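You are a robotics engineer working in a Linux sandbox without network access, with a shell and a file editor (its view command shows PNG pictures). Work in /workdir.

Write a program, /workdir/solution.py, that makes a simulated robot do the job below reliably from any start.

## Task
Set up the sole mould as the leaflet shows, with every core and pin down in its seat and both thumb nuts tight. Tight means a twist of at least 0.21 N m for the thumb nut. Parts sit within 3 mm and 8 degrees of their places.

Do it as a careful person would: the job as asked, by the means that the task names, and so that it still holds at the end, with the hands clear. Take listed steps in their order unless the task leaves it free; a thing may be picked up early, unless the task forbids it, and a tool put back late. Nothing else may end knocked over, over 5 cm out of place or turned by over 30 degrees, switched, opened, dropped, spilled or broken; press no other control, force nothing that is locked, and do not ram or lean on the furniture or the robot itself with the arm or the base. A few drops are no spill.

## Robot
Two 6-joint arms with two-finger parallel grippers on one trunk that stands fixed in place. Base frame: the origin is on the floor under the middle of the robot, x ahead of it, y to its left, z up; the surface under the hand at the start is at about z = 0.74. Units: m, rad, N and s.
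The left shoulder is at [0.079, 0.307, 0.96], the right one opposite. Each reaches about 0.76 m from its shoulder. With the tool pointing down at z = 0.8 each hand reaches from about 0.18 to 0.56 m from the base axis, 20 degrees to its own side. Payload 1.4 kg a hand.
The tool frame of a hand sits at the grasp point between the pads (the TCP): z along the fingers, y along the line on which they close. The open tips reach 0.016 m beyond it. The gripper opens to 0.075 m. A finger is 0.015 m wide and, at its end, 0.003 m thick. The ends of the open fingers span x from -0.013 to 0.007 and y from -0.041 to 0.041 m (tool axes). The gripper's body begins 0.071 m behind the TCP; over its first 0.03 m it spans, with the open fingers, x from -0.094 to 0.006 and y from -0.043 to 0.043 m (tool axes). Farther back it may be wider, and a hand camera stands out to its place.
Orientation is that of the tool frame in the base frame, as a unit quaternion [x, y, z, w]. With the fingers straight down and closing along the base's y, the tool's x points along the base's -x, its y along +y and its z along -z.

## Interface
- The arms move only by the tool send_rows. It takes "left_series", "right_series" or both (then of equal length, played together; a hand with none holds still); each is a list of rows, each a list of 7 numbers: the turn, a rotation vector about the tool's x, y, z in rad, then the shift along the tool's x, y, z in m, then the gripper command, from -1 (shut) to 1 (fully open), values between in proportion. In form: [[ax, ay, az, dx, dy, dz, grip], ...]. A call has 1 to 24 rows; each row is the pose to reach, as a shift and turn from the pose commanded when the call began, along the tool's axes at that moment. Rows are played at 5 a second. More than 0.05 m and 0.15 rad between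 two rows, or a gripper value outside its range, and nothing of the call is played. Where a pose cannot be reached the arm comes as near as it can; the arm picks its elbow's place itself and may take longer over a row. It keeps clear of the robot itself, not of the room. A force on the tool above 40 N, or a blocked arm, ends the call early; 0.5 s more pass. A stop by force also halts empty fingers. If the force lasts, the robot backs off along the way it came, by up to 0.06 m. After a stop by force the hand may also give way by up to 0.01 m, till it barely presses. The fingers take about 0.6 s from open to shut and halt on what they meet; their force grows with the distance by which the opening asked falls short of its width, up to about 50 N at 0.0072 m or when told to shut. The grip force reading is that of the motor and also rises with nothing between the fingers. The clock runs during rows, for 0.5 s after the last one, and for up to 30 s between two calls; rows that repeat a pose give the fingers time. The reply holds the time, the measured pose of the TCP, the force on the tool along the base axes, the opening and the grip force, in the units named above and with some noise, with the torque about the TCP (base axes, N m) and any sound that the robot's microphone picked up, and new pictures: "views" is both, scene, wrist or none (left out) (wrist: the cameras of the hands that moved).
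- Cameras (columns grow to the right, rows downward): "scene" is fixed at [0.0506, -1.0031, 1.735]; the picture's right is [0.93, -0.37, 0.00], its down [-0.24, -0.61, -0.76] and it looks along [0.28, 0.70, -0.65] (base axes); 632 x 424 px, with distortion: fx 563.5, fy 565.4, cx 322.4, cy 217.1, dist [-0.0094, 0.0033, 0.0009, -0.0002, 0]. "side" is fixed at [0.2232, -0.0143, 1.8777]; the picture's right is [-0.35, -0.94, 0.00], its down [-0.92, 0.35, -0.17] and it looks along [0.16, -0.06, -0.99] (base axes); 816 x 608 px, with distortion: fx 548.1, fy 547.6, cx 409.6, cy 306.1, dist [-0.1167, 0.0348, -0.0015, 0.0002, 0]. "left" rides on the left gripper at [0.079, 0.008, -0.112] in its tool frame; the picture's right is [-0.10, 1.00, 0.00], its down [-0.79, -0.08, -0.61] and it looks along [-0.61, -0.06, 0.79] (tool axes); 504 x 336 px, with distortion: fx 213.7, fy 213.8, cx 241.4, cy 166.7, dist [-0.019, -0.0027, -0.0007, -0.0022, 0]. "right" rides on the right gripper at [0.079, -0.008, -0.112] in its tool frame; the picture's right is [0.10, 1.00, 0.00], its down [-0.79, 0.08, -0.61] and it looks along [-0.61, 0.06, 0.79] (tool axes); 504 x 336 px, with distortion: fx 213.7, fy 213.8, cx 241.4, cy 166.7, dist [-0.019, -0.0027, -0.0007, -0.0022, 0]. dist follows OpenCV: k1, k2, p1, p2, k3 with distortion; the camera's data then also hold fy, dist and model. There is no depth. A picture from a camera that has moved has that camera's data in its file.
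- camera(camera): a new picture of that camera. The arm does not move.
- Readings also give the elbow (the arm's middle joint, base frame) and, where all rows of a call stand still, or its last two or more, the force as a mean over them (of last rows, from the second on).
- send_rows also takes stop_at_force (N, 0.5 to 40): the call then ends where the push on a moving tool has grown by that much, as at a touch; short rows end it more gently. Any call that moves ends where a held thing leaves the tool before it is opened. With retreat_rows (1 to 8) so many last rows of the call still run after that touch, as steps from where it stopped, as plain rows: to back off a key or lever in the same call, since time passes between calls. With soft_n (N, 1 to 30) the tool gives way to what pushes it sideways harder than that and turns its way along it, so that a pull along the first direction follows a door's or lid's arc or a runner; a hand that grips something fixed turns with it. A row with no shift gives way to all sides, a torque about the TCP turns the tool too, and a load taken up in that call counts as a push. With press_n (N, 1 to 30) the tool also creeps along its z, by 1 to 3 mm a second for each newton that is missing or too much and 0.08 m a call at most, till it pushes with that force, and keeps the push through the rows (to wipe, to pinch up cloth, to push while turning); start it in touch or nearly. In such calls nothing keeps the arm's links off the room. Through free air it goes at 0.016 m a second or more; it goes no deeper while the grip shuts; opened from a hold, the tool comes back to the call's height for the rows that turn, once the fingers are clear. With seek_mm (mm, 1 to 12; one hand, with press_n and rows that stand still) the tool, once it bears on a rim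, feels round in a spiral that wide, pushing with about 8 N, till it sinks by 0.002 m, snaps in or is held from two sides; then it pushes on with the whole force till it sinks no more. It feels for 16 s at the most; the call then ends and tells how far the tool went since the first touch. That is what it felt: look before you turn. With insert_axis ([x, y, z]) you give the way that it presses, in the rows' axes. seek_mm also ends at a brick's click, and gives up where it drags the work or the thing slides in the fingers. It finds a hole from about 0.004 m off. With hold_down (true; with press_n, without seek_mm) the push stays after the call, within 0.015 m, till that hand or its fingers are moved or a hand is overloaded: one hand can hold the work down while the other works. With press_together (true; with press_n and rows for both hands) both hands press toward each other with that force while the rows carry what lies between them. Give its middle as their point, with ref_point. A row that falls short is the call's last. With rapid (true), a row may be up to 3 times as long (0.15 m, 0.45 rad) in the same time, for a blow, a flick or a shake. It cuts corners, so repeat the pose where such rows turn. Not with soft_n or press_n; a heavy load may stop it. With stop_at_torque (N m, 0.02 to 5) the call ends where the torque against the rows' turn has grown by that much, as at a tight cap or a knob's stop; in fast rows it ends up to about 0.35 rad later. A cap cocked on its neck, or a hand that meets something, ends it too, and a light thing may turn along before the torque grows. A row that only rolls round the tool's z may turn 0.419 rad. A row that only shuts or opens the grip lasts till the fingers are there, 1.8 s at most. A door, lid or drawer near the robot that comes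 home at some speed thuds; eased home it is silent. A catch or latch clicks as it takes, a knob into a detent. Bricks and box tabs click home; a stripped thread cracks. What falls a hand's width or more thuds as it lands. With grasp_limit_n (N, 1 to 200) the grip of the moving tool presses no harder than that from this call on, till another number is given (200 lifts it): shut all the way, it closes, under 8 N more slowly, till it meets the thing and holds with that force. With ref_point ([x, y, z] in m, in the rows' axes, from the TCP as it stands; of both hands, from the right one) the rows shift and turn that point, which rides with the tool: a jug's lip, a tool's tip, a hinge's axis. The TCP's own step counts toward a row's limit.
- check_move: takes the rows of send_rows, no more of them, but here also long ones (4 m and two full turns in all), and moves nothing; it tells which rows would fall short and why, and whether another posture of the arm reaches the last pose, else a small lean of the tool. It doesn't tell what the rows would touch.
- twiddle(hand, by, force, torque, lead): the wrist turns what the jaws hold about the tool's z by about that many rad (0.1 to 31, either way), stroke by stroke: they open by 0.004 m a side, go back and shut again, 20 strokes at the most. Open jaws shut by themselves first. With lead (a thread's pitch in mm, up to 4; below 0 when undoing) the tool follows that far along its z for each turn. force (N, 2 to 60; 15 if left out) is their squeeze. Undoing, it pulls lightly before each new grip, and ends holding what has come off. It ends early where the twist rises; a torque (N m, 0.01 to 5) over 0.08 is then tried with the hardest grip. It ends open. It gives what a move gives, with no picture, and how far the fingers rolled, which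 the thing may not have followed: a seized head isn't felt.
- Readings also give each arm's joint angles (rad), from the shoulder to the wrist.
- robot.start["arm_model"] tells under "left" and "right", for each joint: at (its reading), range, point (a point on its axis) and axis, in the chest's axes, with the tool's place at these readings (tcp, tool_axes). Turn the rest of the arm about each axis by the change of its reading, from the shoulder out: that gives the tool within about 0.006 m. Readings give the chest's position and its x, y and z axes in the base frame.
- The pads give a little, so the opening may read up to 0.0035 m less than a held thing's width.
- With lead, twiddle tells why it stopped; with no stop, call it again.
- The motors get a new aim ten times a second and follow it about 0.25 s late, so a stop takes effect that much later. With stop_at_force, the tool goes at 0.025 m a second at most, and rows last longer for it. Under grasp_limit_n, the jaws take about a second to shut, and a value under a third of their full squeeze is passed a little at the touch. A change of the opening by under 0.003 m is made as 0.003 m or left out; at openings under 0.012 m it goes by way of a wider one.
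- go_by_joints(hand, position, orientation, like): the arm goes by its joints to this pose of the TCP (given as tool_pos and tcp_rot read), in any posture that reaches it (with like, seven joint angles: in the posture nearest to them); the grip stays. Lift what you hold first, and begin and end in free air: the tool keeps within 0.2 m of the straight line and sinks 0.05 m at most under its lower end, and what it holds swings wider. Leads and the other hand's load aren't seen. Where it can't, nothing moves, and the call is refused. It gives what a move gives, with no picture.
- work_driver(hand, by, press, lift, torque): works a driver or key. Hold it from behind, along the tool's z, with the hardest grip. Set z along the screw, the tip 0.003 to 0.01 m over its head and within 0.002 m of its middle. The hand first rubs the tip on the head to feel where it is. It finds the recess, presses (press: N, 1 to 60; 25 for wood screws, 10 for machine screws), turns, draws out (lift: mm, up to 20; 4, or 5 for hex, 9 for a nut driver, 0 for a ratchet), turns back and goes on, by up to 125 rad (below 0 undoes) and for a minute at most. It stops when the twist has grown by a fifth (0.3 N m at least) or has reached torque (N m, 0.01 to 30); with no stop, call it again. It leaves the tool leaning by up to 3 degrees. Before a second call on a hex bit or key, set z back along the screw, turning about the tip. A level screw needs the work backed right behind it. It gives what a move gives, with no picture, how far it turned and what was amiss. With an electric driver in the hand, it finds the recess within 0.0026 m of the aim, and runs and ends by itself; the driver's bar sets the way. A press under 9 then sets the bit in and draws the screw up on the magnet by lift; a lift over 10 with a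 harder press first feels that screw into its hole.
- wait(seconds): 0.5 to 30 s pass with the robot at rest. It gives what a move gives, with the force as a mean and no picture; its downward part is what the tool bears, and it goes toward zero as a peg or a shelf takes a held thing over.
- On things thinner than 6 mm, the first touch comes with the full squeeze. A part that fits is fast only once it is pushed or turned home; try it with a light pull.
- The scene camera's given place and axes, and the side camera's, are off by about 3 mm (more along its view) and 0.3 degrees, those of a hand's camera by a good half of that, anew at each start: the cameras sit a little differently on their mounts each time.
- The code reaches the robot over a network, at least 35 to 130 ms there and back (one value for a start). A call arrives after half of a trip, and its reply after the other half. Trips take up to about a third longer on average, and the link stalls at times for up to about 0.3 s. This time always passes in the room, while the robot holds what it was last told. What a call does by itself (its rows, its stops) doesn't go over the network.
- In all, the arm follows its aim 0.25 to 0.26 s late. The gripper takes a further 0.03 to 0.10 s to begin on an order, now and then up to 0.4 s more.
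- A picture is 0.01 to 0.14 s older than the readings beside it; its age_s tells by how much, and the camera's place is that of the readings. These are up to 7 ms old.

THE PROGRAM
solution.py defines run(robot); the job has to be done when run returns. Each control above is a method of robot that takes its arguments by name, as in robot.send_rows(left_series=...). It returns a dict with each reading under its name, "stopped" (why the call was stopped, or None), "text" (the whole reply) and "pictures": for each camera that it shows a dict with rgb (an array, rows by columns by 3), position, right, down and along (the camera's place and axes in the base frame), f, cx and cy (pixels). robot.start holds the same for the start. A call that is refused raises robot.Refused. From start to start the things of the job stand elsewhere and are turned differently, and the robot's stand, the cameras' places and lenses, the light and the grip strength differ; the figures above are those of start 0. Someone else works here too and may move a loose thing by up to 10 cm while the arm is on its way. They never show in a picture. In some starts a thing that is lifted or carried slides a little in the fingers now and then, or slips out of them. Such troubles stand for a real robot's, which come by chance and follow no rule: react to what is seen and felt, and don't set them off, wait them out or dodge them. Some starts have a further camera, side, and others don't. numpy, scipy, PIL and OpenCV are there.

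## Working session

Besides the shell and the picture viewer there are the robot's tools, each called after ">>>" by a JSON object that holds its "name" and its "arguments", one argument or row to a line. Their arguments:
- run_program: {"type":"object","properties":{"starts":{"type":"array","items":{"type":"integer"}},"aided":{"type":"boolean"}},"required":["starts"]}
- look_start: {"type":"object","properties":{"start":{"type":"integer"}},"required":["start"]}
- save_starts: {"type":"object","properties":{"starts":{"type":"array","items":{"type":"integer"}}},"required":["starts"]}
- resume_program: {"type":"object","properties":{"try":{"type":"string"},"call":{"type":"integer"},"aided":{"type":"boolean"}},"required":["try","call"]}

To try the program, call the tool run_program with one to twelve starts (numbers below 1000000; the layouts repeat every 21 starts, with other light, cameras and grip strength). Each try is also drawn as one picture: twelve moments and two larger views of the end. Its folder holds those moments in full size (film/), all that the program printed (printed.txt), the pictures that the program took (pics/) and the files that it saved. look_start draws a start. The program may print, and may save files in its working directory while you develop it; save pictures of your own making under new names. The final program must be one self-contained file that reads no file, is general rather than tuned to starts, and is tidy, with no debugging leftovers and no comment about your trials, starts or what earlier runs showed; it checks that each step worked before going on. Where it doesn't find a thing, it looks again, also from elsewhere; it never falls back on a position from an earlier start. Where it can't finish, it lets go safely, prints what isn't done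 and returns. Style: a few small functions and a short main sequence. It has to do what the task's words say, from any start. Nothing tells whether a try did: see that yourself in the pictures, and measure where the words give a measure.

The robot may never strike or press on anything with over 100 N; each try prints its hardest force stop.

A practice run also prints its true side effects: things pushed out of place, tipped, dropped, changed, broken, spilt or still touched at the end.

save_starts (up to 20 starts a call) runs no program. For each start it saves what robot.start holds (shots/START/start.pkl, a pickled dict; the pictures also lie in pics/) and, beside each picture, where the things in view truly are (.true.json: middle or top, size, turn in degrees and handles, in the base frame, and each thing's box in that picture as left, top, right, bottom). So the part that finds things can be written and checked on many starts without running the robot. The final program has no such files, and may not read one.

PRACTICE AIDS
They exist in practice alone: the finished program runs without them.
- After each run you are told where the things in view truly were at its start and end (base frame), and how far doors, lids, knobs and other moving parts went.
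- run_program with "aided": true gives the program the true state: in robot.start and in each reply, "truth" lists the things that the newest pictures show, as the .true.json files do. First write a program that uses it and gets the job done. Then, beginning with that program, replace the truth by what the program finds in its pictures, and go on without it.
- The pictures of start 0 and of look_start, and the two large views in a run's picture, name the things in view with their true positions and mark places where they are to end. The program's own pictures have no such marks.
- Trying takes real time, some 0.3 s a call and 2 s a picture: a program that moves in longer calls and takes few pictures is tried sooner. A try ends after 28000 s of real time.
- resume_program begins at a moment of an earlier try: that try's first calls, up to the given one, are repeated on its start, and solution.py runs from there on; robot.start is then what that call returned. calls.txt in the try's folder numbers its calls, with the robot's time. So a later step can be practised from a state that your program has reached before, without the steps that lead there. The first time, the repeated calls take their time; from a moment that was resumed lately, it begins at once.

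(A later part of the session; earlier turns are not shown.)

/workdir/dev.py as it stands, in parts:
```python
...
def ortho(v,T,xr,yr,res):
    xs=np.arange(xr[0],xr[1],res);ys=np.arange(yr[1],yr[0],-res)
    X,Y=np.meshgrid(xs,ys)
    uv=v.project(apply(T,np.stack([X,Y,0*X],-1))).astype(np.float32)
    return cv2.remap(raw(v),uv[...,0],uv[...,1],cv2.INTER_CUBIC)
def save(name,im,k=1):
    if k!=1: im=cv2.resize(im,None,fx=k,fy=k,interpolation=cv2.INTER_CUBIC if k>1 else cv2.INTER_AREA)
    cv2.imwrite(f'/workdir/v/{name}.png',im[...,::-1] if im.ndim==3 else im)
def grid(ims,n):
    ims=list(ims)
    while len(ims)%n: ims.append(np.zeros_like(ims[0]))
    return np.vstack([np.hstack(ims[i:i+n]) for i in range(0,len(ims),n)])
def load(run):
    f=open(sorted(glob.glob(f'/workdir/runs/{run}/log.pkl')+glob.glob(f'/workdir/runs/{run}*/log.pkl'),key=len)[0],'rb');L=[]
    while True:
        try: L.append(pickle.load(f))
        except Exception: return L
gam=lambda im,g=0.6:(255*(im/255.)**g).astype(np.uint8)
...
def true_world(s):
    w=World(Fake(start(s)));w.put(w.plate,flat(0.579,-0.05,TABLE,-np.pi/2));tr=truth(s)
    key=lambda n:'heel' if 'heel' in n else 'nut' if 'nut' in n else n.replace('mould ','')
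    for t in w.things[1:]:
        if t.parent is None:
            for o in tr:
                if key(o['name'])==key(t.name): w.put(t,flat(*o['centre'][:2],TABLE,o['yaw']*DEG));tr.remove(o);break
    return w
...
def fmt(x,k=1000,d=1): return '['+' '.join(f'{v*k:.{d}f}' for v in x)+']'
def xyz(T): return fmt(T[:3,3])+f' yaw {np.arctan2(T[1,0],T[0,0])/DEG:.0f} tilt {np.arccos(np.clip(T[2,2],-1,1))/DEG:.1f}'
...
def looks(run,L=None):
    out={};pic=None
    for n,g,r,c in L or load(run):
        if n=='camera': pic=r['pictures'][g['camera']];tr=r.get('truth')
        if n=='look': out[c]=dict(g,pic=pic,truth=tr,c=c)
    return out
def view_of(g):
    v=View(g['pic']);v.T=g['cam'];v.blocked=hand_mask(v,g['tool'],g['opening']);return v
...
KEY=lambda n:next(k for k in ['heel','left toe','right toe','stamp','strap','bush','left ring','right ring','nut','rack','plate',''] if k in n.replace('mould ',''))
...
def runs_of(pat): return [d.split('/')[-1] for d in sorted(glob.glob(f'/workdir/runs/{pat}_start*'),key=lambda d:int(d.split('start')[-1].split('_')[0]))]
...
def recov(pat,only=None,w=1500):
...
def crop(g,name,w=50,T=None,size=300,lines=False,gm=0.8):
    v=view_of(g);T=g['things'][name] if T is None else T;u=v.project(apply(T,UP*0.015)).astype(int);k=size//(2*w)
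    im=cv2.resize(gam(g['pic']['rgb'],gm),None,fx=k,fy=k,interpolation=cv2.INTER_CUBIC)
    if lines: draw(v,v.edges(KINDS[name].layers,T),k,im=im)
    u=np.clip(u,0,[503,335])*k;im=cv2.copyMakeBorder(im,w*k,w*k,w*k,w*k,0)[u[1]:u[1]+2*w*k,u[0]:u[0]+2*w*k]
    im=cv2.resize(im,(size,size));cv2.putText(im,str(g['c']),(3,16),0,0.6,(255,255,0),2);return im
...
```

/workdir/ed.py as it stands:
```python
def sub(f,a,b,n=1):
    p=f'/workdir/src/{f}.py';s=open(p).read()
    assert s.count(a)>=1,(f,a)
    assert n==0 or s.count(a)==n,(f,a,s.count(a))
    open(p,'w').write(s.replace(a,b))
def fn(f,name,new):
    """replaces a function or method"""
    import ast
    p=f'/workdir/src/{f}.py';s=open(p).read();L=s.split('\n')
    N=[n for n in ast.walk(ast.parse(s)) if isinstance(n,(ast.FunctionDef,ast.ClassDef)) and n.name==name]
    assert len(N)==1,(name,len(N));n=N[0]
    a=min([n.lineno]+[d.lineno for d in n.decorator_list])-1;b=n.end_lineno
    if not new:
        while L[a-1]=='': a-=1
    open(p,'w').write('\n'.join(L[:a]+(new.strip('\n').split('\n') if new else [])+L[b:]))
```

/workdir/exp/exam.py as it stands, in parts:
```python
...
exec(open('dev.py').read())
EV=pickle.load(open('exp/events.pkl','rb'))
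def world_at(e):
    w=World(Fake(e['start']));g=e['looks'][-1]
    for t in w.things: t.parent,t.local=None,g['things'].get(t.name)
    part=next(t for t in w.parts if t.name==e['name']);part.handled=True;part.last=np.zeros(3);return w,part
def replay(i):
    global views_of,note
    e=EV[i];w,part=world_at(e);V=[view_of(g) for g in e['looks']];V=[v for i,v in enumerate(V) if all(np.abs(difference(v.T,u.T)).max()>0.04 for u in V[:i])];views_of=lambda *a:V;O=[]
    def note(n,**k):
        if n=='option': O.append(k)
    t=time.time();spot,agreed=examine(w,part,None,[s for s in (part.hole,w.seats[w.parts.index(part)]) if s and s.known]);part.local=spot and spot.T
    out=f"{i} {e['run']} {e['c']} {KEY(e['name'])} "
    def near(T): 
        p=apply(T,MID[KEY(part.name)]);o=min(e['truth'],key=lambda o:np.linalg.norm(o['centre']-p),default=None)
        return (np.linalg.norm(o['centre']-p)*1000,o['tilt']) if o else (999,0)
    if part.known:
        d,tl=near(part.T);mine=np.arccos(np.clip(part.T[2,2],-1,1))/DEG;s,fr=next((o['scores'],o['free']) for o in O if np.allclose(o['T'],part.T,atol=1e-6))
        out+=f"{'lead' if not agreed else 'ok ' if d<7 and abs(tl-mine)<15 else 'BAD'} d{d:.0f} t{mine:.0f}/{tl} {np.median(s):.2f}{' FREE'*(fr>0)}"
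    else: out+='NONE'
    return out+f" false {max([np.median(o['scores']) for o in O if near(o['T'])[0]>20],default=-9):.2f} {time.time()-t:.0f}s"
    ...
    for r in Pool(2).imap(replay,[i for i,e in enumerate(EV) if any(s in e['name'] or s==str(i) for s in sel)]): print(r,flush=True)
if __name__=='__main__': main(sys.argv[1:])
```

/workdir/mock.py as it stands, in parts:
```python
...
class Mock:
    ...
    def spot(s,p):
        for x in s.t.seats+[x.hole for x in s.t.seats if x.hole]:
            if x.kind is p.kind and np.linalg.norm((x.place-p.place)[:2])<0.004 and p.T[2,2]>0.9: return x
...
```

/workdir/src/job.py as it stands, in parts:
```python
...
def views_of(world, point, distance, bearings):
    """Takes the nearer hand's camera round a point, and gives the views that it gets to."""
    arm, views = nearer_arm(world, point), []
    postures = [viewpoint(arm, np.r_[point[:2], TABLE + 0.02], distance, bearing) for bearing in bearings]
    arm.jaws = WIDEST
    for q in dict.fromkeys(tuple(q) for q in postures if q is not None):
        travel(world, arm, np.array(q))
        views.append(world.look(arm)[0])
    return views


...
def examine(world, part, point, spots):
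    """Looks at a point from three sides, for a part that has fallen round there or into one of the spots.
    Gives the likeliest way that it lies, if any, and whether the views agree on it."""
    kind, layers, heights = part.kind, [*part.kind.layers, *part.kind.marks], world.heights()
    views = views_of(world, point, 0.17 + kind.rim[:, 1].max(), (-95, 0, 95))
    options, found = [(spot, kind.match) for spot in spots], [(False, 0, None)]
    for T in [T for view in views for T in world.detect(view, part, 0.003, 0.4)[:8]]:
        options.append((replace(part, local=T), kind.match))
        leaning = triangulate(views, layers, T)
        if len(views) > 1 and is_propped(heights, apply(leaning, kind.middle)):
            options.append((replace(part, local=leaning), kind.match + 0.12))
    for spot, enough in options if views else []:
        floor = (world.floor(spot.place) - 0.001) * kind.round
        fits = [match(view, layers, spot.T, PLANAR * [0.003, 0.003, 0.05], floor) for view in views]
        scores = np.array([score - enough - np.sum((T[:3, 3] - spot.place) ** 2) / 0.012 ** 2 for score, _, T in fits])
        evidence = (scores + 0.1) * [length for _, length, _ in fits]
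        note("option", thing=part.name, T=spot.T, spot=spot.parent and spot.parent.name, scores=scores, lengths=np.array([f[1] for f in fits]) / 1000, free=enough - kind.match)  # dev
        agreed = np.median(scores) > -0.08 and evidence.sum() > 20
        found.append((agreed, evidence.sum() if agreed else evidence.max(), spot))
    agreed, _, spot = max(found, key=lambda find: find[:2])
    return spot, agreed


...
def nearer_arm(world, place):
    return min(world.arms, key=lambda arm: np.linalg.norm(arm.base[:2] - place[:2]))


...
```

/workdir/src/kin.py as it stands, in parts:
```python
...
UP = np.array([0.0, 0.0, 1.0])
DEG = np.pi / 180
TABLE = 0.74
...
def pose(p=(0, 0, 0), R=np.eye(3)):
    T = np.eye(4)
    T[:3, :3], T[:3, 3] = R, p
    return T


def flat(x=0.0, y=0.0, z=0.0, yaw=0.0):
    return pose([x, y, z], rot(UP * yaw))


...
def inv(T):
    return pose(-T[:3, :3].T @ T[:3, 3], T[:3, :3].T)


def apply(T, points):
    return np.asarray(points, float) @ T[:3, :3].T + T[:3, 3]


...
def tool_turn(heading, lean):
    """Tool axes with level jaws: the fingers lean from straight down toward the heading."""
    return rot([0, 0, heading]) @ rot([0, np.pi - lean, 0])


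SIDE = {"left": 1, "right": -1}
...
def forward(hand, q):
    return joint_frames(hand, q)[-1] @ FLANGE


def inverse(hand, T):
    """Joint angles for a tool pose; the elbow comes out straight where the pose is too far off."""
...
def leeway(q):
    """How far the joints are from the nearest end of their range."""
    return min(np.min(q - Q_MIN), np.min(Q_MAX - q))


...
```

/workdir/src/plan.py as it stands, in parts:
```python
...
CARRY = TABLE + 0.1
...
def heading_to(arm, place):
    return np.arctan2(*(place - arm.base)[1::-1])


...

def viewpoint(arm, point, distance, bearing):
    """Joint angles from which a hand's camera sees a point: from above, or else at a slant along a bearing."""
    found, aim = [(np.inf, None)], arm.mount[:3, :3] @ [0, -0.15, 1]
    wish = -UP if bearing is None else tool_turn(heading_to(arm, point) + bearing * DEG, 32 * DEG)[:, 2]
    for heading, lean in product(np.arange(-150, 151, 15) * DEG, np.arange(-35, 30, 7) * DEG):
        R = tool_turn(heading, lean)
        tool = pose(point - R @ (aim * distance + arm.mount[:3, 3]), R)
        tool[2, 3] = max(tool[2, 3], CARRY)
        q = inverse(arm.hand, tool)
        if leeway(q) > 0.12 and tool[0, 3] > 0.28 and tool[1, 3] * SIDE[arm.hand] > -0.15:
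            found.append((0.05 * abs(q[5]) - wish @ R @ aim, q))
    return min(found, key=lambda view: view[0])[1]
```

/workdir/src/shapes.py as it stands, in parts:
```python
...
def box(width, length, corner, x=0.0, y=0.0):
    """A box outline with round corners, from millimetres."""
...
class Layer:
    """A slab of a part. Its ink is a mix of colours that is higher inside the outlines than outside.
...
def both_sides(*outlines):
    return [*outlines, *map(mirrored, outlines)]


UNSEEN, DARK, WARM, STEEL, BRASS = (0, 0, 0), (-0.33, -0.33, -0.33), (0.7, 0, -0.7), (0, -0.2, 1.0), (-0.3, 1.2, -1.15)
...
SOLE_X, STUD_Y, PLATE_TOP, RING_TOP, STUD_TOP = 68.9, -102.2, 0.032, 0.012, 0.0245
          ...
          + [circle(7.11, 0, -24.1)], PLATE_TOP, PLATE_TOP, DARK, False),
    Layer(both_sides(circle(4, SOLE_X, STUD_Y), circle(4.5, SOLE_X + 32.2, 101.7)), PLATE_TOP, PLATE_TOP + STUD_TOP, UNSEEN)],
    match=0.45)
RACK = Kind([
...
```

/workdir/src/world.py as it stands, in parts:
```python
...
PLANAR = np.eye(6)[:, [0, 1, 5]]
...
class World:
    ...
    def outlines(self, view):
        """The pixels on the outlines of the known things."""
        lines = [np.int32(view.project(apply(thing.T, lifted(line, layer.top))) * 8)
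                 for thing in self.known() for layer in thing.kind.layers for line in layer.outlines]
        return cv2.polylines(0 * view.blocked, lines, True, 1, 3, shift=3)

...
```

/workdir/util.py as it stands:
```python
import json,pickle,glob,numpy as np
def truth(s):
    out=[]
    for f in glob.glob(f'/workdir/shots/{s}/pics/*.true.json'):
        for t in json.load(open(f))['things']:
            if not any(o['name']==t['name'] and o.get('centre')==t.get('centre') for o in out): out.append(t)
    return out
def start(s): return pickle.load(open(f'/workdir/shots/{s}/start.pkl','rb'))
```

```bash
cd /workdir; cp -r src old/src8; ls -la exp/events.pkl; df -h . | tail -1; free -g; python3 - <<'E'
exec(open('dev.py').read())
recov('021',w=2500)
E
```

```text
-rw-r--r-- 1 agent agent 335972747 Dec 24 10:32 exp/events.pkl
/dev/vda        252G   15G   67G  19% /
               total        used        free      shared  buff/cache   available
Mem:               3           0           1           0           1           3
Swap:              0           0           0
021_start43 |32 plan r31F|40 too|44 
  stamp dropped|63 FOUND  t90/91 [-340 -376 21]|63 no grip reaches |64 plan r19F|72 too|76 
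  stamp dropped|103 FOUND  t90/91 [-1 -1 1]|103 plan r-45|109 not where it was|116 FOUND  t90/91 [-1 0 1]|116 plan r-45|126 too|142 low|147 plan r19F|155 too|165 low|170 plan r40F|178 too|183 
  strap dropped|189 FOUND  t0/0 [0 -0 0]|189 plan r40F|197 too|209 low|214 plan r34F|222 too|227 
  strap dropped|233 FOUND  t0/0 [-1 -1 0]|233 plan r34F|241 too|251 low|256 plan r25F|264 too|269 
  strap dropped|275 FOUND  t90/90 [0 -0 0]|275 plan r-91|283 too|299 FOUND  t90/90 [-0 -0 0]|299 plan r-45|308 too|316 low|321 plan r25F|329 too|339 it slipped out o|346 FOUND plate t0/0 [0 -0 0]|346 plan r25F|354 too|358 
  bush dropped|370 FOUND  t0/0 [0 -1 0]|370 plan r25F|378 too|388 low|393 plan l31F|404 too|409 
  nut dropped|415 FOUND  t0/0 [-0 0 -0]|415 plan l34F|423 too|439 low|444 dra|468 plan l37F|476 too|479 it slipped out o|486 FOUND  t0/0 [-0 -0 -0]|486 plan l37F|494 too|502 low
021_start50 |32 plan r34F|40 too|45 
  stamp dropped|51 FOUND  t90/90 [-1 -1 1]|51 plan r91|59 too|74 FOUND  t90/90 [-0 -1 1]|74 plan r-45|82 too|102 can't be lined u|115 FOUND  t90/90 [-2 -0 -0]|115 plan r-45|123 too|133 low|138 plan r37F|146 too|156 low|161 plan r22F|169 too|173 
  stamp dropped|185 FOUND pin rack t0/0 [-0 0 1]|185 plan r22F|193 too|205 low|210 plan r43F|218 too|223 
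  strap dropped|229 FOUND  t90/90 [-1 -1 0]|229 plan r-47|235 not where it was|242 FOUND  t90/90 [-0 -1 0]|242 plan r-47|250 too|262 low|267 plan r43F|277 too|289 low|294 plan r37F|302 too|307 
  strap dropped|313 FOUND  t0/0 [-0 -1 0]|313 plan r37F|321 too|331 low|336 plan r31F|344 too|348 
  strap dropped|361 FOUND pin rack t0/0 [-0 0 0]|361 plan r28F|369 too|381 low|386 plan r28F|394 too|399 
  bush dropped|405 FOUND  t40/40 [-1 1 -0]|439 FOUND  t90/90 [-1 0 0]|439 plan r49|447 too|459 low|502 it doesn't go in|516 FOUND  t91/90 [-2 0 0]|516 plan r51|524 too|536 low|541 it doesn't sit i|547 FOUND  t180/180 [-0 2 0]|547 plan r-136|553 not where it was|556 FOUND  t180/180 [-0 2 0]|556 plan r-136|564 too|580 FOUND  t90/90 [-1 -2 0]|580 plan l91|588 too|635 FOUND  t0/90 [-263 265 -1]|635 plan r28F|637 not where it was|643 FOUND  t0/90 [-284 296 -1]|643 plan r31F|651 it has moved|651 plan r28F|654 not where it was|672 FOUND  t0/90 [-262 254 -1]|672 plan r28F|674 not where it was|733 FOUND  t0/90 [-364 -115 -1]|733 dra|735 not where it was|750 FOUND  t90/90 [-244 -390 0]|751 plan l40F|761 too|766 
  nut dropped|774 FOUND  t180/180 [-1 0 -1]|774 plan l-137|782 too|805 FOUND  t0/0 [-0 1 -0]|805 plan l4F|813 too|825 low|830 dra|840 plan l31F|848 too|853 
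  nut dropped|932 FOUND  t180/180 [-1 -0 -1]|932 dra|1036 nowhere to be se
021_start52 |33 plan r34F|41 too|45 
  stamp dropped|65 FOUND  t90/91 [-179 -294 1]|65 no grip reaches |66 plan r19F|74 too|79 
  stamp dropped|86 FOUND  t90/91 [-0 1 1]|86 plan r-45|92 not where it was|99 FOUND  t90/91 [-1 0 1]|99 plan r-45|107 too|146 can't be lined u|159 FOUND  t90/91 [2 -2 1]|159 plan r-45|169 too|208 can't be lined u|221 FOUND  t90/90 [1 -1 -0]|221 plan r-45|233 too|272 can't be lined u|285 FOUND  t90/90 [2 -2 1]|285 plan r-45|295 too|334 can't be lined u|347 FOUND  t90/91 [0 -2 1]|347 plan r-45|357 too|396 can't be lined u|409 FOUND  t90/90 [1 -1 -0]|409 plan r-45|419 too|458 can't be lined u|471 FOUND  t90/90 [3 -1 -0]|471 plan r-45|481 too|520 can't be lined u|528 plan r40F|536 too|541 
  strap dropped|547 FOUND  t90/90 [1 -0 0]|547 plan r115|557 too|572 FOUND  t90/90 [-1 0 0]|572 plan r-47|582 too|590 low|595 plan r40F|603 too|615 low|620 plan r34F|628 too|633 
  strap dropped|639 FOUND  t0/0 [0 -0 0]|639 plan r34F|647 too|657 low|662 plan r25F|670 too|674 
  strap dropped|686 FOUND pin rack t0/0 [1 -0 0]|686 plan r28F|694 too|706 low|711 plan r25F|719 too|724 
  bush dropped|730 FOUND  t90/90 [2 -0 0]|730 plan r46|738 too|748 low|753 plan r25F|761 too|773 low|778 dra|789 plan l28F|803 too|808 
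  nut dropped|868 nowhere to be se|869 dra|879 plan l31F|889 too|893 
  nut dropped|905 FOUND  t0/0 [-0 0 -0]|905 plan l31F|915 too|935 low
021_start56 |32 plan r31F|40 too|45 
  stamp dropped|51 FOUND  t0/0 [0 1 1]|51 plan r40F|59 too|69 low|74 plan r19F|82 too|87 
  stamp dropped|93 FOUND  t0/0 [-1 0 1]|93 plan r22F|103 too|113 low|118 plan r40F|126 too|131 
  strap dropped|137 FOUND  t0/0 [0 0 0]|137 plan r40F|145 too|153 low|158 plan r34F|166 too|170 
  strap dropped|184 FOUND  t90/90 [0 -0 0]|184 plan r94|202 too|217 FOUND  t90/90 [-0 0 0]|217 plan r-47|225 too|233 low|238 plan r34F|246 too|256 low|261 plan r25F|269 too|273 
  strap dropped|285 FOUND  t90/90 [0 0 0]|285 plan r106|293 too|308 FOUND  t90/90 [-0 0 0]|308 plan r-47|318 too|330 low|335 plan r25F|345 too|355 low|360 plan r25F|368 too|372 
  bush dropped|378 FOUND  t40/41 [37 -124 20]|378 plan r46F|380 not where it was|386 FOUND  t40/41 [37 -119 20]|386 plan r52F|388 not where it was|394 FOUND  t40/41 [29 -125 20]|394 plan r-20F|398 not where it was|405 FOUND  t40/41 [32 -126 20]|405 plan r-27|415 the jaws didn't |422 FOUND  t40/41 [32 -126 20]|422 plan r-27|432 the jaws didn't |439 FOUND  t40/41 [36 -124 20]|439 plan r46F|441 not where it was|447 FOUND  t40/41 [32 -126 20]|447 plan r-5|449 not where it was|455 FOUND  t40/41 [32 -126 20]|455 plan r-8|463 the jaws didn't |470 FOUND  t40/41 [42 -132 20]|470 plan r-17F|474 not where it was|481 FOUND  t40/41 [39 -132 20]|481 plan r-23F|489 not where it was|496 FOUND  t40/41 [42 -132 20]|496 plan r-17F|498 not where it was|504 FOUND  t40/41 [42 -132 20]|505 plan l34F|513 too|518 
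  nut dropped|573 nowhere to be se
021_start57 |32 plan r31F|40 too|44 
  stamp dropped|77 FOUND  t90/91 [1 -0 1]|77 plan r-45|83 not where it was|90 FOUND  t90/91 [0 0 1]|90 plan r-45|100 too|110 low|132 plan r31F|142 too|154 low|159 plan r19F|169 too|174 
  stamp dropped|180 FOUND  t90/90 [-0 1 1]|180 plan r53|188 too|204 low|209 plan r19F|217 too|227 low|232 plan r40F|240 too|245 
  strap dropped|251 FOUND  t90/90 [-1 1 0]|265 FOUND  t116/113 [-1 2 1]|285 FOUND  t180/0 [-1 0 -14]|285 plan r-136|287 not where it was|293 FOUND  t180/0 [-0 -1 -14]|293 plan r-136|295 not where it was|301 FOUND  t180/0 [-1 1 -14]|301 plan r-136|303 not where it was|309 FOUND  t180/0 [-0 0 -14]|309 plan r-136|317 too|333 FOUND  t90/90 [-0 1 0]|333 plan r-47|348 too|360 low|376 it doesn't sit i|382 FOUND  t2/0 [0 -1 -1]|382 plan r39F|390 too|402 low|414 plan r34F|416 not where it was|418 plan r34F|426 the jaws didn't |439 FOUND  t90/107 [1 3 1]|439 plan r44|456 can't be lined u|456 plan r-47|463 not where it was|470 FOUND  t90/107 [-0 1 1]|470 plan r-45|478 too|486 low|555 it doesn't go in|568 FOUND  t90/90 [-1 2 0]|568 plan r-47|578 too|588 low|593 plan r34F|601 too|613 low|618 plan r25F|626 too|630 
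  strap dropped|642 FOUND pin rack t0/0 [0 0 0]|642 plan r25F|650 too|658 low|663 plan r22F|671 too|676 
  bush dropped|682 FOUND  t40/39 [-1 2 -0]|682 plan r-30F|690 too|702 low|707 dra|718 plan l31F|728 too|733 
  nut dropped|768 FOUND  t90/0 [187 64 -27]|768 plan l-47|770 not where it was|836 nowhere to be se|837 dra|847 plan l34F|855 too|860 
  nut dropped|915 nowhere to be se
021_start61 |33 plan r34F|41 too|46 
  stamp dropped|52 FOUND  t90/90 [0 -1 1]|52 plan r91|60 too|75 FOUND  t90/90 [0 0 1]|75 plan r-45|89 too|105 low|110 plan r34F|118 too|130 low|135 plan r19F|143 too|147 
  stamp dropped|159 FOUND pin rack t0/0 [-0 0 1]|159 plan r19F|167 too|179 low|184 plan r40F|192 too|197 
  strap dropped|203 FOUND  t0/0 [-0 1 0]|203 plan r40F|211 too|229 low|234 plan r34F|246 too|251 
  strap dropped|257 FOUND pin rack t0/0 [0 0 0]|257 plan r34F|267 too|279 low|284 plan r25F|292 too|297 
  strap dropped|303 FOUND  t90/90 [-1 0 0]|323 FOUND  t90/90 [-0 1 0]|323 plan r109|333 too|349 FOUND  t90/90 [-0 1 0]|349 plan r-47|357 too|368 low|373 plan r25F|381 too|391 low|396 plan r25F|404 too|409 
  bush dropped|415 FOUND  t90/90 [-1 -1 0]|415 plan r100|425 not where it was|479 FOUND  t40/90 [261 -402 5]|479 plan r-14F|483 not where it was|491 FOUND  t40/90 [261 -403 5]|491 plan r-8|511 the jaws didn't |520 FOUND  t40/90 [260 -415 5]|520 plan r5|524 not where it was|532 FOUND  t40/90 [260 -416 5]|532 plan r-2|542 the jaws didn't |551 FOUND  t40/90 [249 -431 5]|565 FOUND  t40/90 [257 -433 5]|565 plan r-9|571 not where it was|580 FOUND  t40/90 [256 -432 5]|580 plan r32|594 the jaws didn't |645 nowhere to be se|646 plan l45F|656 too|661 
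  nut dropped|673 FOUND  t180/180 [-0 -1 -2]|673 plan l-137|681 too|697 FOUND  t90/90 [1 -0 -0]|697 plan r91|705 too|720 FOUND  t90/90 [-0 0 -0]|720 plan r53|728 too|744 FOUND  t0/0 [-1 0 -0]|744 plan l1F|754 too|764 low|769 dra|780 plan l37F|788 too|793 
  nut dropped|847 nowhere to be se
021_start63 |32 plan r31F|40 too|45 
  stamp dropped|51 FOUND  t90/94 [0 1 1]|51 plan r91|59 too|74 FOUND  t90/90 [-0 1 -0]|74 plan r53|82 too|94 low|99 plan r1|111 too|121 low|126 plan r31F|140 too|152 low|157 plan r19F|167 too|172 
  stamp dropped|185 FOUND  t90/90 [-0 1 1]|185 plan r-45|191 not where it was|198 FOUND  t90/90 [-0 0 1]|198 plan r-45|206 too|222 low|227 plan r19F|237 too|253 low|258 plan r37F|268 too|272 
  strap dropped|292 FOUND  t90/90 [-1 1 0]|292 plan r-47|298 not where it was|305 FOUND  t90/90 [-1 -0 0]|305 plan r-47|313 too|321 low|339 plan r37F|347 too|359 low|364 plan r34F|372 too|377 
  strap dropped|390 FOUND  t90/90 [-1 -0 0]|390 plan r-47|394 not where it was|401 FOUND  t90/90 [-1 -0 0]|401 plan r-45|409 it has moved|409 plan r-45|420 too|434 low|454 plan r34F|466 too|476 low|481 plan r25F|489 too|493 
  strap dropped|506 FOUND pin rack t0/0 [-0 1 0]|506 plan r25F|518 too|534 low|539 plan r25F|555 too|560 
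  bush dropped|567 FOUND  t0/0 [-0 0 0]|567 plan r25F|577 too|595 low|600 plan l31F|609 too|614 
  nut dropped|667 FOUND  t180/180 [-1 -1 -1]|667 no grip reaches 
021_start64 |32 plan r31F|40 too|44 
  stamp dropped|90 FOUND  t90/90 [-1 0 1]|90 plan r-45|96 not where it was|103 FOUND  t90/90 [-0 -2 1]|103 plan r-45|113 too|121 low|128 plan r42F|136 too|146 low|151 plan r19F|159 too|163 
  stamp dropped|210 FOUND  t24/35 [2 -3 2]|210 plan r-20F|218 too|228 low|289 it doesn't go in|302 FOUND  t90/90 [-1 -1 -0]|302 plan r-45|314 too|324 low|346 plan r19F|354 too|359 it slipped out o|365 FOUND  t90/91 [-1 0 1]|365 plan r-45|371 not where it was|378 FOUND  t90/91 [1 -1 1]|378 plan r-45|388 too|396 low|414 plan r19F|424 too|436 low|441 plan r40F|449 too|454 
  strap dropped|461 FOUND  t0/0 [1 0 0]|461 plan r40F|469 too|479 low|484 plan r34F|492 too|496 
  strap dropped|508 FOUND  t90/90 [-1 -1 0]|508 plan r-45|512 not where it was|519 FOUND  t90/90 [-1 -0 0]|519 plan r-45|527 too|543 low|548 plan r34F|556 too|566 low|571 plan r25F|579 too|584 
  strap dropped|591 FOUND  t90/90 [-0 1 0]|591 plan r-91|597 not where it was|604 FOUND  t90/90 [0 -0 0]|604 plan r-91|614 too|629 FOUND  t90/90 [-0 1 0]|629 plan r-47|639 too|649 low|732 it doesn't go in|745 FOUND  t90/90 [-1 -0 0]|745 plan r-47|757 too|771 low|842 it doesn't go in|855 FOUND  t90/90 [-0 -0 0]|855 plan r-47|865 too|877 low|938 it doesn't go in|951 FOUND  t90/90 [-0 -0 0]|951 plan r-47|959 too|971 low|1038 it doesn't go in|1051 FOUND  t90/90 [-1 0 0]|1051 plan r-47|1063 too|1077 low|1136 it doesn't go in|1149 FOUND  t90/90 [-0 0 0]|1149 plan r-47|1163 too|1177 low|1182 it doesn't sit i|1194 FOUND  t0/0 [-4 1 6]|1194 plan r25F|1211 can't be lined u|1213 plan r25F|1215 not where it was|1217 plan r25F|1225 too|1237 low|1242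 plan l31F|1251 too|1256 
  nut dropped|1269 FOUND  t127/23 [1 -3 -3]|1269 dra|1283 FOUND  t0/0 [0 -0 -0]|1283 plan l19F|1291 too|1301 low|1306 dra|1330 plan l37F|1338 too|1342 
  nut dropped|1353 FOUND  t0/0 [0 -0 -0]|1353 plan l37F|1361 too|1371 low
```

View /workdir/start0/pics/000_scene.png

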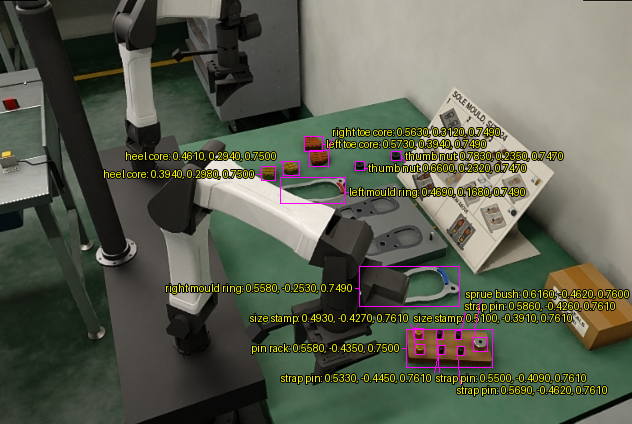

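```bash
cd /workdir; cat > exp/events2.py <<'E'
exec(open('dev.py').read())
EV=[]
R={'43':[(44,63),(76,103)],'50':[(399,439),(588,750),(853,960)],'52':[(45,65),(808,868)],'56':[(372,394),(518,545)],'57':[(44,77),(245,293),(733,770)],'61':[(409,491),(793,820)],'64':[(44,90),(163,210)]}
for run in runs_of('021'):
    s=run[-2:]
    if s not in R: continue
    L=load(run);LK=looks('',L);seen=set()
    for n,g,r,c in L:
        if n=='option' and c not in seen and any(a<=c<=b for a,b in R[s]):
            prev=max(seen,default=0);seen.add(c);cs=[k for k in LK if prev<k<=c and not LK[k]['held']][-3:]
            if not LK[c]['truth']: continue
            M=LK[c]['things']['plate']@inv(flat(0.579,-0.05,TABLE,-np.pi/2))
            tr=[dict(o,centre=apply(M,o['centre'])) for k in cs for o in LK[k]['truth'] if 'centre' in o and KEY(o['name'])==KEY(g['thing'])]
            EV.append(dict(run=run,c=c,name=g['thing'],looks=[LK[k] for k in cs],truth=tr,start=L[0][2]))
pickle.dump(EV,open('exp/events2.pkl','wb'));print(len(EV))
E
python3 exp/events2.py
sed -i "s#EV=pickle.load(open('exp/events.pkl','rb'))#EV=pickle.load(open('exp/events'+os.environ.get('EVS','')+'.pkl','rb'))#" exp/exam.py
python3 - <<'E'
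exec(open('dev.py').read())
L=load('021_start43');LK=looks('',L)
ims=[]
for c,g in LK.items():
    if c<33 and 'plate' in g['seen']:
        v=view_of(g);ims.append(gam(ortho(v,g['things']['plate']@pose(UP*PLATE_TOP),(-0.2,0.2),(0.04,0.26),0.0007)))
save('a',grid(ims[:8],2))
E
```

```text
107
```

View /workdir/v/a.png

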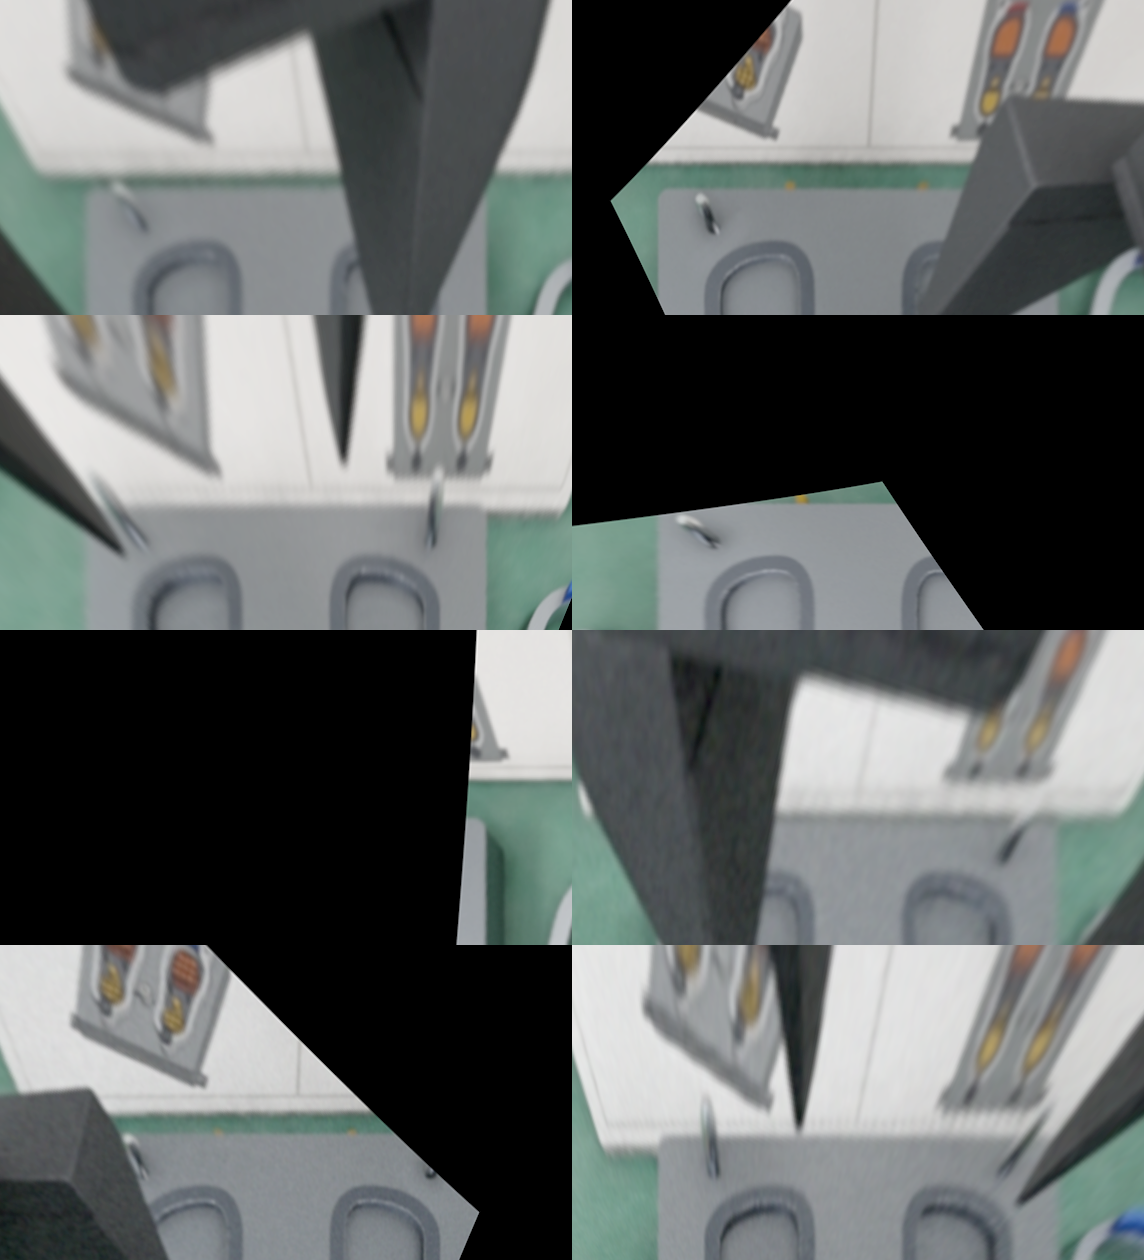

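```bash
cd /workdir; python3 - <<'E'
from ed import *
sub('shapes','''PLATE_TOP, PLATE_TOP + STUD_TOP, UNSEEN)],
    match=0.45)''','''PLATE_TOP, PLATE_TOP + STUD_TOP, UNSEEN),
    Layer(both_sides(box(24, 36, 1, 46, 146)), 0, 0.017, UNSEEN)],
    match=0.45)''')
sub('job',"fits = [match(view, layers, spot.T, PLANAR * [0.003, 0.003, 0.05], floor) for view in views]",
 "fits = [match(view, layers, spot.T, PLANAR * [0.003, 0.003, 0.05], floor, world.outlines(view)) for view in views]")
fn('plan','viewpoint','''
def viewpoint(arm, point, distance, bearing):
    """Joint angles from which a hand's camera sees a point: from above, or else at a slant along a bearing."""
    found, aim = [(np.inf, None)], arm.mount[:3, :3] @ [0, -0.15, 1]
    wish = -UP if bearing is None else tool_turn(heading_to(arm, point) + bearing * DEG, 32 * DEG)[:, 2]
    for heading, lean, farther in product(np.arange(-150, 151, 15) * DEG, np.arange(-35, 45, 7) * DEG, (1, 1.25, 1.6)):
        R = tool_turn(heading, lean)
        tool = pose(point - R @ (aim * distance * farther + arm.mount[:3, 3]), R)
        tool[2, 3] = max(tool[2, 3], CARRY)
        q = inverse(arm.hand, tool)
        if leeway(q) > 0.12 and tool[0, 3] > 0.28 and tool[1, 3] * SIDE[arm.hand] > -0.15:
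            found.append((0.05 * abs(q[5]) - wish @ R @ aim + 2 * farther, q))
    return min(found, key=lambda view: view[0])[1]
''')
E
python3 - <<'E'
exec(open('/workdir/dev.py').read())
w=true_world(0)
for p in [(0.72,0.23),(0.755,-0.259),(0.78,0.235),(0.8,0.4),(0.85,0.3),(0.6,-0.65),(0.25,0),(0.2,-0.3),(0.3,-0.6),(0.72,-0.05)]:
    arm=nearer_arm(w,np.array(p));out=[]
    for b in (-95,0,95):
        q=viewpoint(arm,np.r_[p,0.76],0.185,b)
        if q is None: out.append('None');continue
        T=forward(arm.hand,q);C=T@arm.mount;d=np.r_[p,0.76]-C[:3,3]
        out.append(f"{fmt(T[:3,3],1000,0)} d{np.linalg.norm(d):.2f} az{np.arctan2(d[1],d[0])/DEG:.0f} el{np.arccos(-d[2]/np.linalg.norm(d))/DEG:.0f}")
    print(p,out)
E
```

```text
(0.72, 0.23) ['[684 254 840] d0.21 az-33 el58', '[677 233 840] d0.21 az-3 el58', '[677 222 840] d0.21 az12 el58']
(0.755, -0.259) ['[672 -238 840] d0.25 az-12 el64', '[669 -261 840] d0.25 az3 el64', '[681 -303 840] d0.25 az33 el64']
(0.78, 0.235) ['[697 263 840] d0.25 az-18 el63', '[693 241 840] d0.25 az-3 el63', '[693 241 840] d0.25 az-3 el63']
(0.8, 0.4) ['[658 447 840] d0.30 az-18 el69', '[662 372 844] d0.30 az12 el64', '[666 333 840] d0.30 az27 el69']
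(0.85, 0.3) ['[701 309 840] d0.30 az-3 el69', '[701 309 840] d0.30 az-3 el69', '[701 309 840] d0.30 az-3 el69']
(0.6, -0.65) ['[580 -613 840] d0.21 az-57 el58', '[568 -631 840] d0.21 az-27 el53', '[558 -649 840] d0.21 az3 el58']
(0.25, 0) ['[282 15 840] d0.21 az-153 el48', '[280 25 840] d0.21 az-138 el53', '[282 15 840] d0.21 az-153 el48']
(0.2, -0.3) ['None', 'None', 'None']
(0.3, -0.6) ['[308 -593 840] d0.21 az-129 el25', '[296 -591 840] d0.21 az-54 el25', '[291 -604 840] d0.21 az36 el25']
(0.72, -0.05) ['[634 -52 840] d0.25 az3 el64', '[637 -74 840] d0.25 az18 el64', '[646 -94 840] d0.25 az33 el64']
```

```bash
cd /workdir; python3 - <<'E'
from ed import *
sub('plan',"np.arange(-35, 45, 7) * DEG, (1, 1.25, 1.6))","np.arange(-35, 30, 7) * DEG, (1, 1.25, 1.55, 2))")
sub('plan',"+ 2 * farther","+ farther")
E
python3 - <<'E'
exec(open('/workdir/dev.py').read())
w=true_world(0)
for p in [(0.72,0.23),(0.755,-0.259),(0.78,0.235),(0.8,0.4),(0.85,0.3),(0.6,-0.65),(0.25,0),(0.2,-0.3),(0.3,-0.6),(0.72,-0.05),(0.6,-0.45),(0.55,-0.3),(0.6,0)]:
    arm=nearer_arm(w,np.array(p));out=[]
    for b in (-95,0,95):
        t=time.time();q=viewpoint(arm,np.r_[p,0.76],0.185,b)
        if q is None: out.append('None');continue
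        T=forward(arm.hand,q);C=T@arm.mount;d=np.r_[p,0.76]-C[:3,3]
        out.append(f"{fmt(T[:3,3],1000,0)} d{np.linalg.norm(d):.2f} az{np.arctan2(d[1],d[0])/DEG:.0f} el{np.arccos(-d[2]/np.linalg.norm(d))/DEG:.0f}")
    print(p,out,round(time.time()-t,2))
E
python3 - <<'E'
import re
s=open('/workdir/exp/exam.py').read()
s=s.replace("""s,fr=next((o['scores'],o['free']) for o""","""s,fr,ln=next((o['scores'],o['free'],o['lengths']*1000) for o""").replace("""{np.median(s):.2f}{' FREE'""","""{np.median(s):.2f} ev{(s+0.1)@ln:.0f}{' FREE'""")
open('/workdir/exp/exam.py','w').write(s)
E
EVS=2 timeout 570 python3 exp/exam.py stamp strap > exp/e2a.txt; cat exp/e2a.txt
```

```text
(0.72, 0.23) ['[619 298 856] d0.29 az-33 el57', '[599 238 856] d0.29 az-3 el57', '[601 207 856] d0.29 az12 el57'] 0.04
(0.755, -0.259) ['[636 -263 856] d0.29 az3 el57', '[636 -263 856] d0.29 az3 el57', '[636 -263 856] d0.29 az3 el57'] 0.04
(0.78, 0.235) ['[598 296 901] d0.37 az-18 el57', '[589 247 901] d0.37 az-3 el57', '[592 197 901] d0.37 az12 el57'] 0.04
(0.8, 0.4) ['[609 412 901] d0.37 az-3 el57', '[612 362 901] d0.37 az12 el57', '[612 362 901] d0.37 az12 el57'] 0.04
(0.85, 0.3) ['None', 'None', 'None'] 0.04
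(0.6, -0.65) ['[548 -600 840] d0.24 az-42 el54', '[537 -615 840] d0.24 az-27 el54', '[530 -633 840] d0.24 az-12 el54'] 0.04
(0.25, 0) ['[282 15 840] d0.21 az-153 el48', '[283 46 841] d0.23 az-124 el43', '[283 13 852] d0.23 az-156 el29'] 0.04
(0.2, -0.3) ['None', 'None', 'None'] 0.04
(0.3, -0.6) ['[308 -593 840] d0.21 az-129 el25', '[296 -591 840] d0.21 az-54 el25', '[291 -604 840] d0.21 az36 el25'] 0.04
(0.72, -0.05) ['[530 -58 902] d0.37 az3 el57', '[539 -107 902] d0.37 az18 el57', '[592 -190 902] d0.37 az48 el57'] 0.04
(0.6, -0.45) ['[594 -457 840] d0.22 az-116 el7', '[573 -442 840] d0.21 az-11 el43', '[586 -465 840] d0.22 az21 el6'] 0.04
(0.55, -0.3) ['[551 -290 840] d0.21 az-84 el25', '[534 -299 840] d0.21 az5 el31', '[547 -310 840] d0.21 az81 el25'] 0.04
(0.6, 0) ['[572 20 840] d0.21 az-33 el48', '[572 20 840] d0.21 az-33 el48', '[572 20 840] d0.21 az-33 el48'] 0.04
0 021_start43 50 stamp lead d310 t90/91 0.07 ev14 false 0.07 10s
1 021_start43 56 stamp BAD d441 t90/91 0.30 ev27 false 0.30 12s
2 021_start43 63 stamp lead d568 t90/91 -0.09 ev0 false -0.02 12s
3 021_start43 82 stamp lead d311 t90/91 -0.50 ev15 false -0.12 9s
4 021_start43 88 stamp lead d441 t90/91 -0.50 ev18 false -0.19 13s
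5 021_start43 95 stamp lead d565 t90/91 -0.05 ev2 false -0.01 13s
6 021_start43 103 stamp ok  d2 t90/91 0.28 ev99 false -0.50 10s
47 021_start52 51 stamp lead d469 t90/91 -0.50 ev12 false -0.09 10s
48 021_start52 58 stamp BAD d327 t90/91 0.28 ev25 false 0.34 13s
49 021_start52 65 stamp BAD d344 t90/91 0.09 ev21 false 0.09 13s
65 021_start57 50 stamp lead d430 t90/91 -0.50 ev15 false -0.11 12s
66 021_start57 57 stamp lead d538 t90/91 -0.50 ev21 false 0.18 13s
67 021_start57 63 stamp lead d634 t90/91 -0.31 ev-35 false -0.14 11s
68 021_start57 71 stamp lead d2 t90/91 -0.13 ev44 false -0.21 11s
69 021_start57 77 stamp ok  d1 t90/91 0.20 ev71 false -0.50 10s
70 021_start57 251 strap ok  d1 t90/90 0.37 ev111 false -0.05 10s
71 021_start57 265 strap lead d2 t116/113 -0.03 ev18 FREE false -0.11 11s
72 021_start57 279 strap BAD d14 t180/0 0.19 ev49 false -0.24 11s
73 021_start57 285 strap BAD d14 t180/0 0.22 ev44 false -0.21 11s
74 021_start57 293 strap ok  d2 t4/0 0.23 ev41 FREE false -0.10 11s
93 021_start64 50 stamp lead d205 t90/90 -0.33 ev-33 false -0.15 13s
94 021_start64 56 stamp lead d253 t90/90 -0.16 ev-3 false -0.11 13s
95 021_start64 62 stamp lead d1 t90/90 -0.50 ev27 false -0.21 12s
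96 021_start64 70 stamp lead d660 t90/90 -0.23 ev-25 false -0.03 10s
97 021_start64 76 stamp lead d781 t90/90 -0.21 ev4 false -0.06 10s
98 021_start64 82 stamp lead d761 t90/90 -0.21 ev-7 false -0.09 10s
99 021_start64 90 stamp ok  d1 t90/90 0.26 ev97 false -0.50 10s
100 021_start64 169 stamp lead d129 t90/0 -0.50 ev14 false -0.12 9s
101 021_start64 175 stamp lead d35 t90/0 -0.50 ev16 false -0.16 12s
102 021_start64 182 stamp lead d156 t90/0 -0.36 ev-29 false -0.06 13s
103 021_start64 190 stamp lead d349 t90/0 -0.09 ev-3 false -0.06 10s
104 021_start64 196 stamp lead d367 t90/0 -0.23 ev-12 false 0.01 10s
105 021_start64 204 stamp lead d4 t42/35 0.14 ev17 FREE false -0.09 9s
106 021_start64 210 stamp ok  d4 t24/35 0.21 ev38 FREE false -0.50 10s
```

```bash
cd /workdir; python3 - <<'E'
from ed import *
fn('plan','viewpoint','''
def viewpoint(arm, point, distance, bearing):
    """Joint angles from which a hand's camera sees a point: from above, or else at a slant along a bearing.
    Where the arm falls short, the point is seen from farther off or at the picture's side."""
    found = [(np.inf, None)]
    wish = -UP if bearing is None else tool_turn(heading_to(arm, point) + bearing * DEG, 32 * DEG)[:, 2]
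    for heading, lean, farther, aside in product(range(-150, 151, 15), range(-35, 45, 7), (1, 1.3, 1.7), (-0.6, 0, 0.6)):
        R, aim = tool_turn(heading * DEG, lean * DEG), arm.mount[:3, :3] @ [aside, -0.15, 1]
        tool = pose(point - R @ (aim * distance * farther + arm.mount[:3, 3]), R)
        tool[2, 3] = max(tool[2, 3], CARRY)
        q = inverse(arm.hand, tool)
        if leeway(q) > 0.12 and tool[0, 3] > 0.28 and tool[1, 3] * SIDE[arm.hand] > -0.15:
            found.append((0.05 * abs(q[5]) - wish @ R @ aim / np.linalg.norm(aim) + farther + 0.3 * abs(aside), q))
    return min(found, key=lambda view: view[0])[1]
''')
E
python3 - <<'E'
exec(open('/workdir/dev.py').read())
w=true_world(0)
for p in [(0.72,0.23),(0.755,-0.259),(0.78,0.235),(0.8,0.4),(0.85,0.3),(0.6,-0.65),(0.25,0),(0.2,-0.3),(0.3,-0.6),(0.72,-0.05),(0.6,-0.45),(0.55,-0.3),(0.6,0),(0.55,0.33),(0.62,0.28)]:
    arm=nearer_arm(w,np.array(p));out=[]
    for b in (-95,0,95,None):
        t=time.time();q=viewpoint(arm,np.r_[p,0.76],0.185 if b is not None else 0.28,b)
        if q is None: out.append('None');continue
        T=forward(arm.hand,q);C=T@arm.mount;d=np.r_[p,0.76]-C[:3,3]
        out.append(f"{fmt(T[:3,3],1000,0)} d{np.linalg.norm(d):.2f} az{np.arctan2(d[1],d[0])/DEG:.0f} el{np.arccos(-d[2]/np.linalg.norm(d))/DEG:.0f} s{(d@C[:3,0])/(d@C[:3,2]):.1f}")
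    print(p,*out,round(time.time()-t,2),sep=' | ')
E
```

```text
(0.72, 0.23) | [625 280 840] d0.24 az-37 el25 s0.5 | [677 233 840] d0.21 az-3 el58 s-0.0 | [606 217 840] d0.24 az23 el30 s-0.5 | [567 274 915] d0.33 az-22 el28 s0.6 | 0.11
(0.755, -0.259) | [604 -259 855] d0.28 az-2 el34 s0.6 | [643 -213 840] d0.24 az15 el58 s-0.5 | [694 -356 840] d0.23 az20 el62 s0.6 | [582 -242 898] d0.33 az-12 el33 s0.6 | 0.11
(0.78, 0.235) | [668 196 840] d0.24 az-16 el62 s0.5 | [682 168 840] d0.24 az-1 el62 s0.5 | [685 216 840] d0.26 az12 el64 s-0.0 | [600 231 895] d0.33 az2 el34 s-0.6 | 0.11
(0.8, 0.4) | [627 378 840] d0.30 az-16 el68 s0.6 | [639 451 840] d0.29 az8 el64 s-0.6 | [693 262 840] d0.30 az29 el68 s0.6 | [669 373 840] d0.29 az12 el68 s-0.0 | 0.11
(0.85, 0.3) | [691 353 840] d0.32 az-18 el70 s-0.0 | [683 310 840] d0.32 az-3 el70 s-0.0 | [686 266 840] d0.32 az12 el70 s-0.0 | [650 232 840] d0.33 az-0 el68 s0.6 | 0.11
(0.6, -0.65) | [524 -567 840] d0.25 az-57 el29 s0.5 | [568 -631 840] d0.21 az-27 el53 s0.0 | [492 -623 840] d0.24 az5 el27 s-0.5 | [510 -603 866] d0.28 az-26 el50 s-0.0 | 0.11
(0.25, 0) | [282 15 840] d0.21 az-153 el48 s-0.0 | [284 109 840] d0.24 az-79 el34 s-0.5 | [284 -104 840] d0.24 az75 el37 s0.5 | [285 24 901] d0.28 az-142 el22 s0.0 | 0.11
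(0.2, -0.3) | [289 -232 840] d0.24 az-111 el33 s-0.5 | [282 -225 840] d0.24 az-128 el25 s-0.5 | [283 -373 840] d0.24 az109 el33 s0.5 | [328 -197 913] d0.33 az-141 el28 s-0.6 | 0.11
(0.3, -0.6) | [308 -593 840] d0.21 az-129 el25 s0.0 | [296 -591 840] d0.21 az-54 el25 s0.0 | [291 -604 840] d0.21 az36 el25 s0.0 | [314 -597 906] d0.28 az100 el3 s-0.0 | 0.11
(0.72, -0.05) | [574 -89 855] d0.28 az13 el34 s0.6 | [659 -147 840] d0.23 az20 el62 s0.6 | [609 -139 872] d0.28 az39 el28 s-0.6 | [592 -153 913] d0.33 az39 el28 s-0.6 | 0.12
(0.6, -0.45) | [594 -457 840] d0.22 az-116 el7 s-0.0 | [573 -442 840] d0.21 az-11 el43 s0.0 | [586 -465 840] d0.22 az21 el6 s-0.0 | [588 -457 906] d0.28 az-65 el3 s-0.0 | 0.11
(0.55, -0.3) | [551 -290 840] d0.21 az-84 el25 s0.0 | [534 -299 840] d0.21 az5 el31 s0.0 | [547 -310 840] d0.21 az81 el25 s0.0 | [543 -312 906] d0.28 az-35 el3 s0.0 | 0.11
(0.6, 0) | [536 87 840] d0.24 az-84 el33 s0.5 | [572 20 840] d0.21 az-33 el48 s-0.0 | [488 22 840] d0.24 az25 el41 s-0.5 | [515 58 865] d0.28 az-34 el50 s-0.0 | 0.1
(0.55, 0.33) | [550 343 840] d0.21 az-81 el25 s0.0 | [532 333 840] d0.21 az-5 el31 s-0.0 | [547 318 840] d0.21 az84 el25 s0.0 | [539 339 907] d0.28 az35 el3 s-0.0 | 0.11
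(0.62, 0.28) | [607 295 840] d0.22 az-35 el6 s0.0 | [590 283 840] d0.21 az-4 el42 s-0.0 | [613 261 840] d0.22 az85 el6 s0.0 | [612 250 904] d0.28 az85 el7 s0.0 | 0.11
```

```bash
cd /workdir; cat >> exp/exam.py <<'E'
def show(idx,name='a',true=False):
    global views_of
    ims=[]
    for i in idx:
        e=EV[i];w,part=world_at(e);V=[view_of(g) for g in e['looks']];views_of=lambda *a:V
        spot,agreed=examine(w,part,None,[s for s in (part.hole,w.seats[w.parts.index(part)]) if s and s.known])[:2]
        print(i,xyz(spot.T),agreed)
        row=[crop(g,part.name,40,spot.T,240,True) for g in e['looks']]
        ims+=row+[0*row[0]]*(3-len(row))
    save(name,grid(ims,6))
E
sed -i "s/^if __name__=='__main__': main(sys.argv\[1:\])//" exp/exam.py; echo "if __name__=='__main__' and len(sys.argv)>1: main(sys.argv[1:])" >> exp/exam.py
EVS=2 python3 - <<'E'
exec(open('exp/exam.py').read())
show([0,1,48,49,66,2])
E
```

```text
0 [518.8 -108.0 768.2] yaw 88 tilt 90.0 False
1 [550.5 33.8 768.2] yaw -79 tilt 90.0 True
48 [541.2 -128.5 768.2] yaw -99 tilt 90.0 True
49 [509.9 -104.6 768.2] yaw 89 tilt 90.0 True
66 [361.6 161.5 768.2] yaw 50 tilt 90.0 False
2 [743.6 50.1 748.2] yaw 175 tilt 90.0 False
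```

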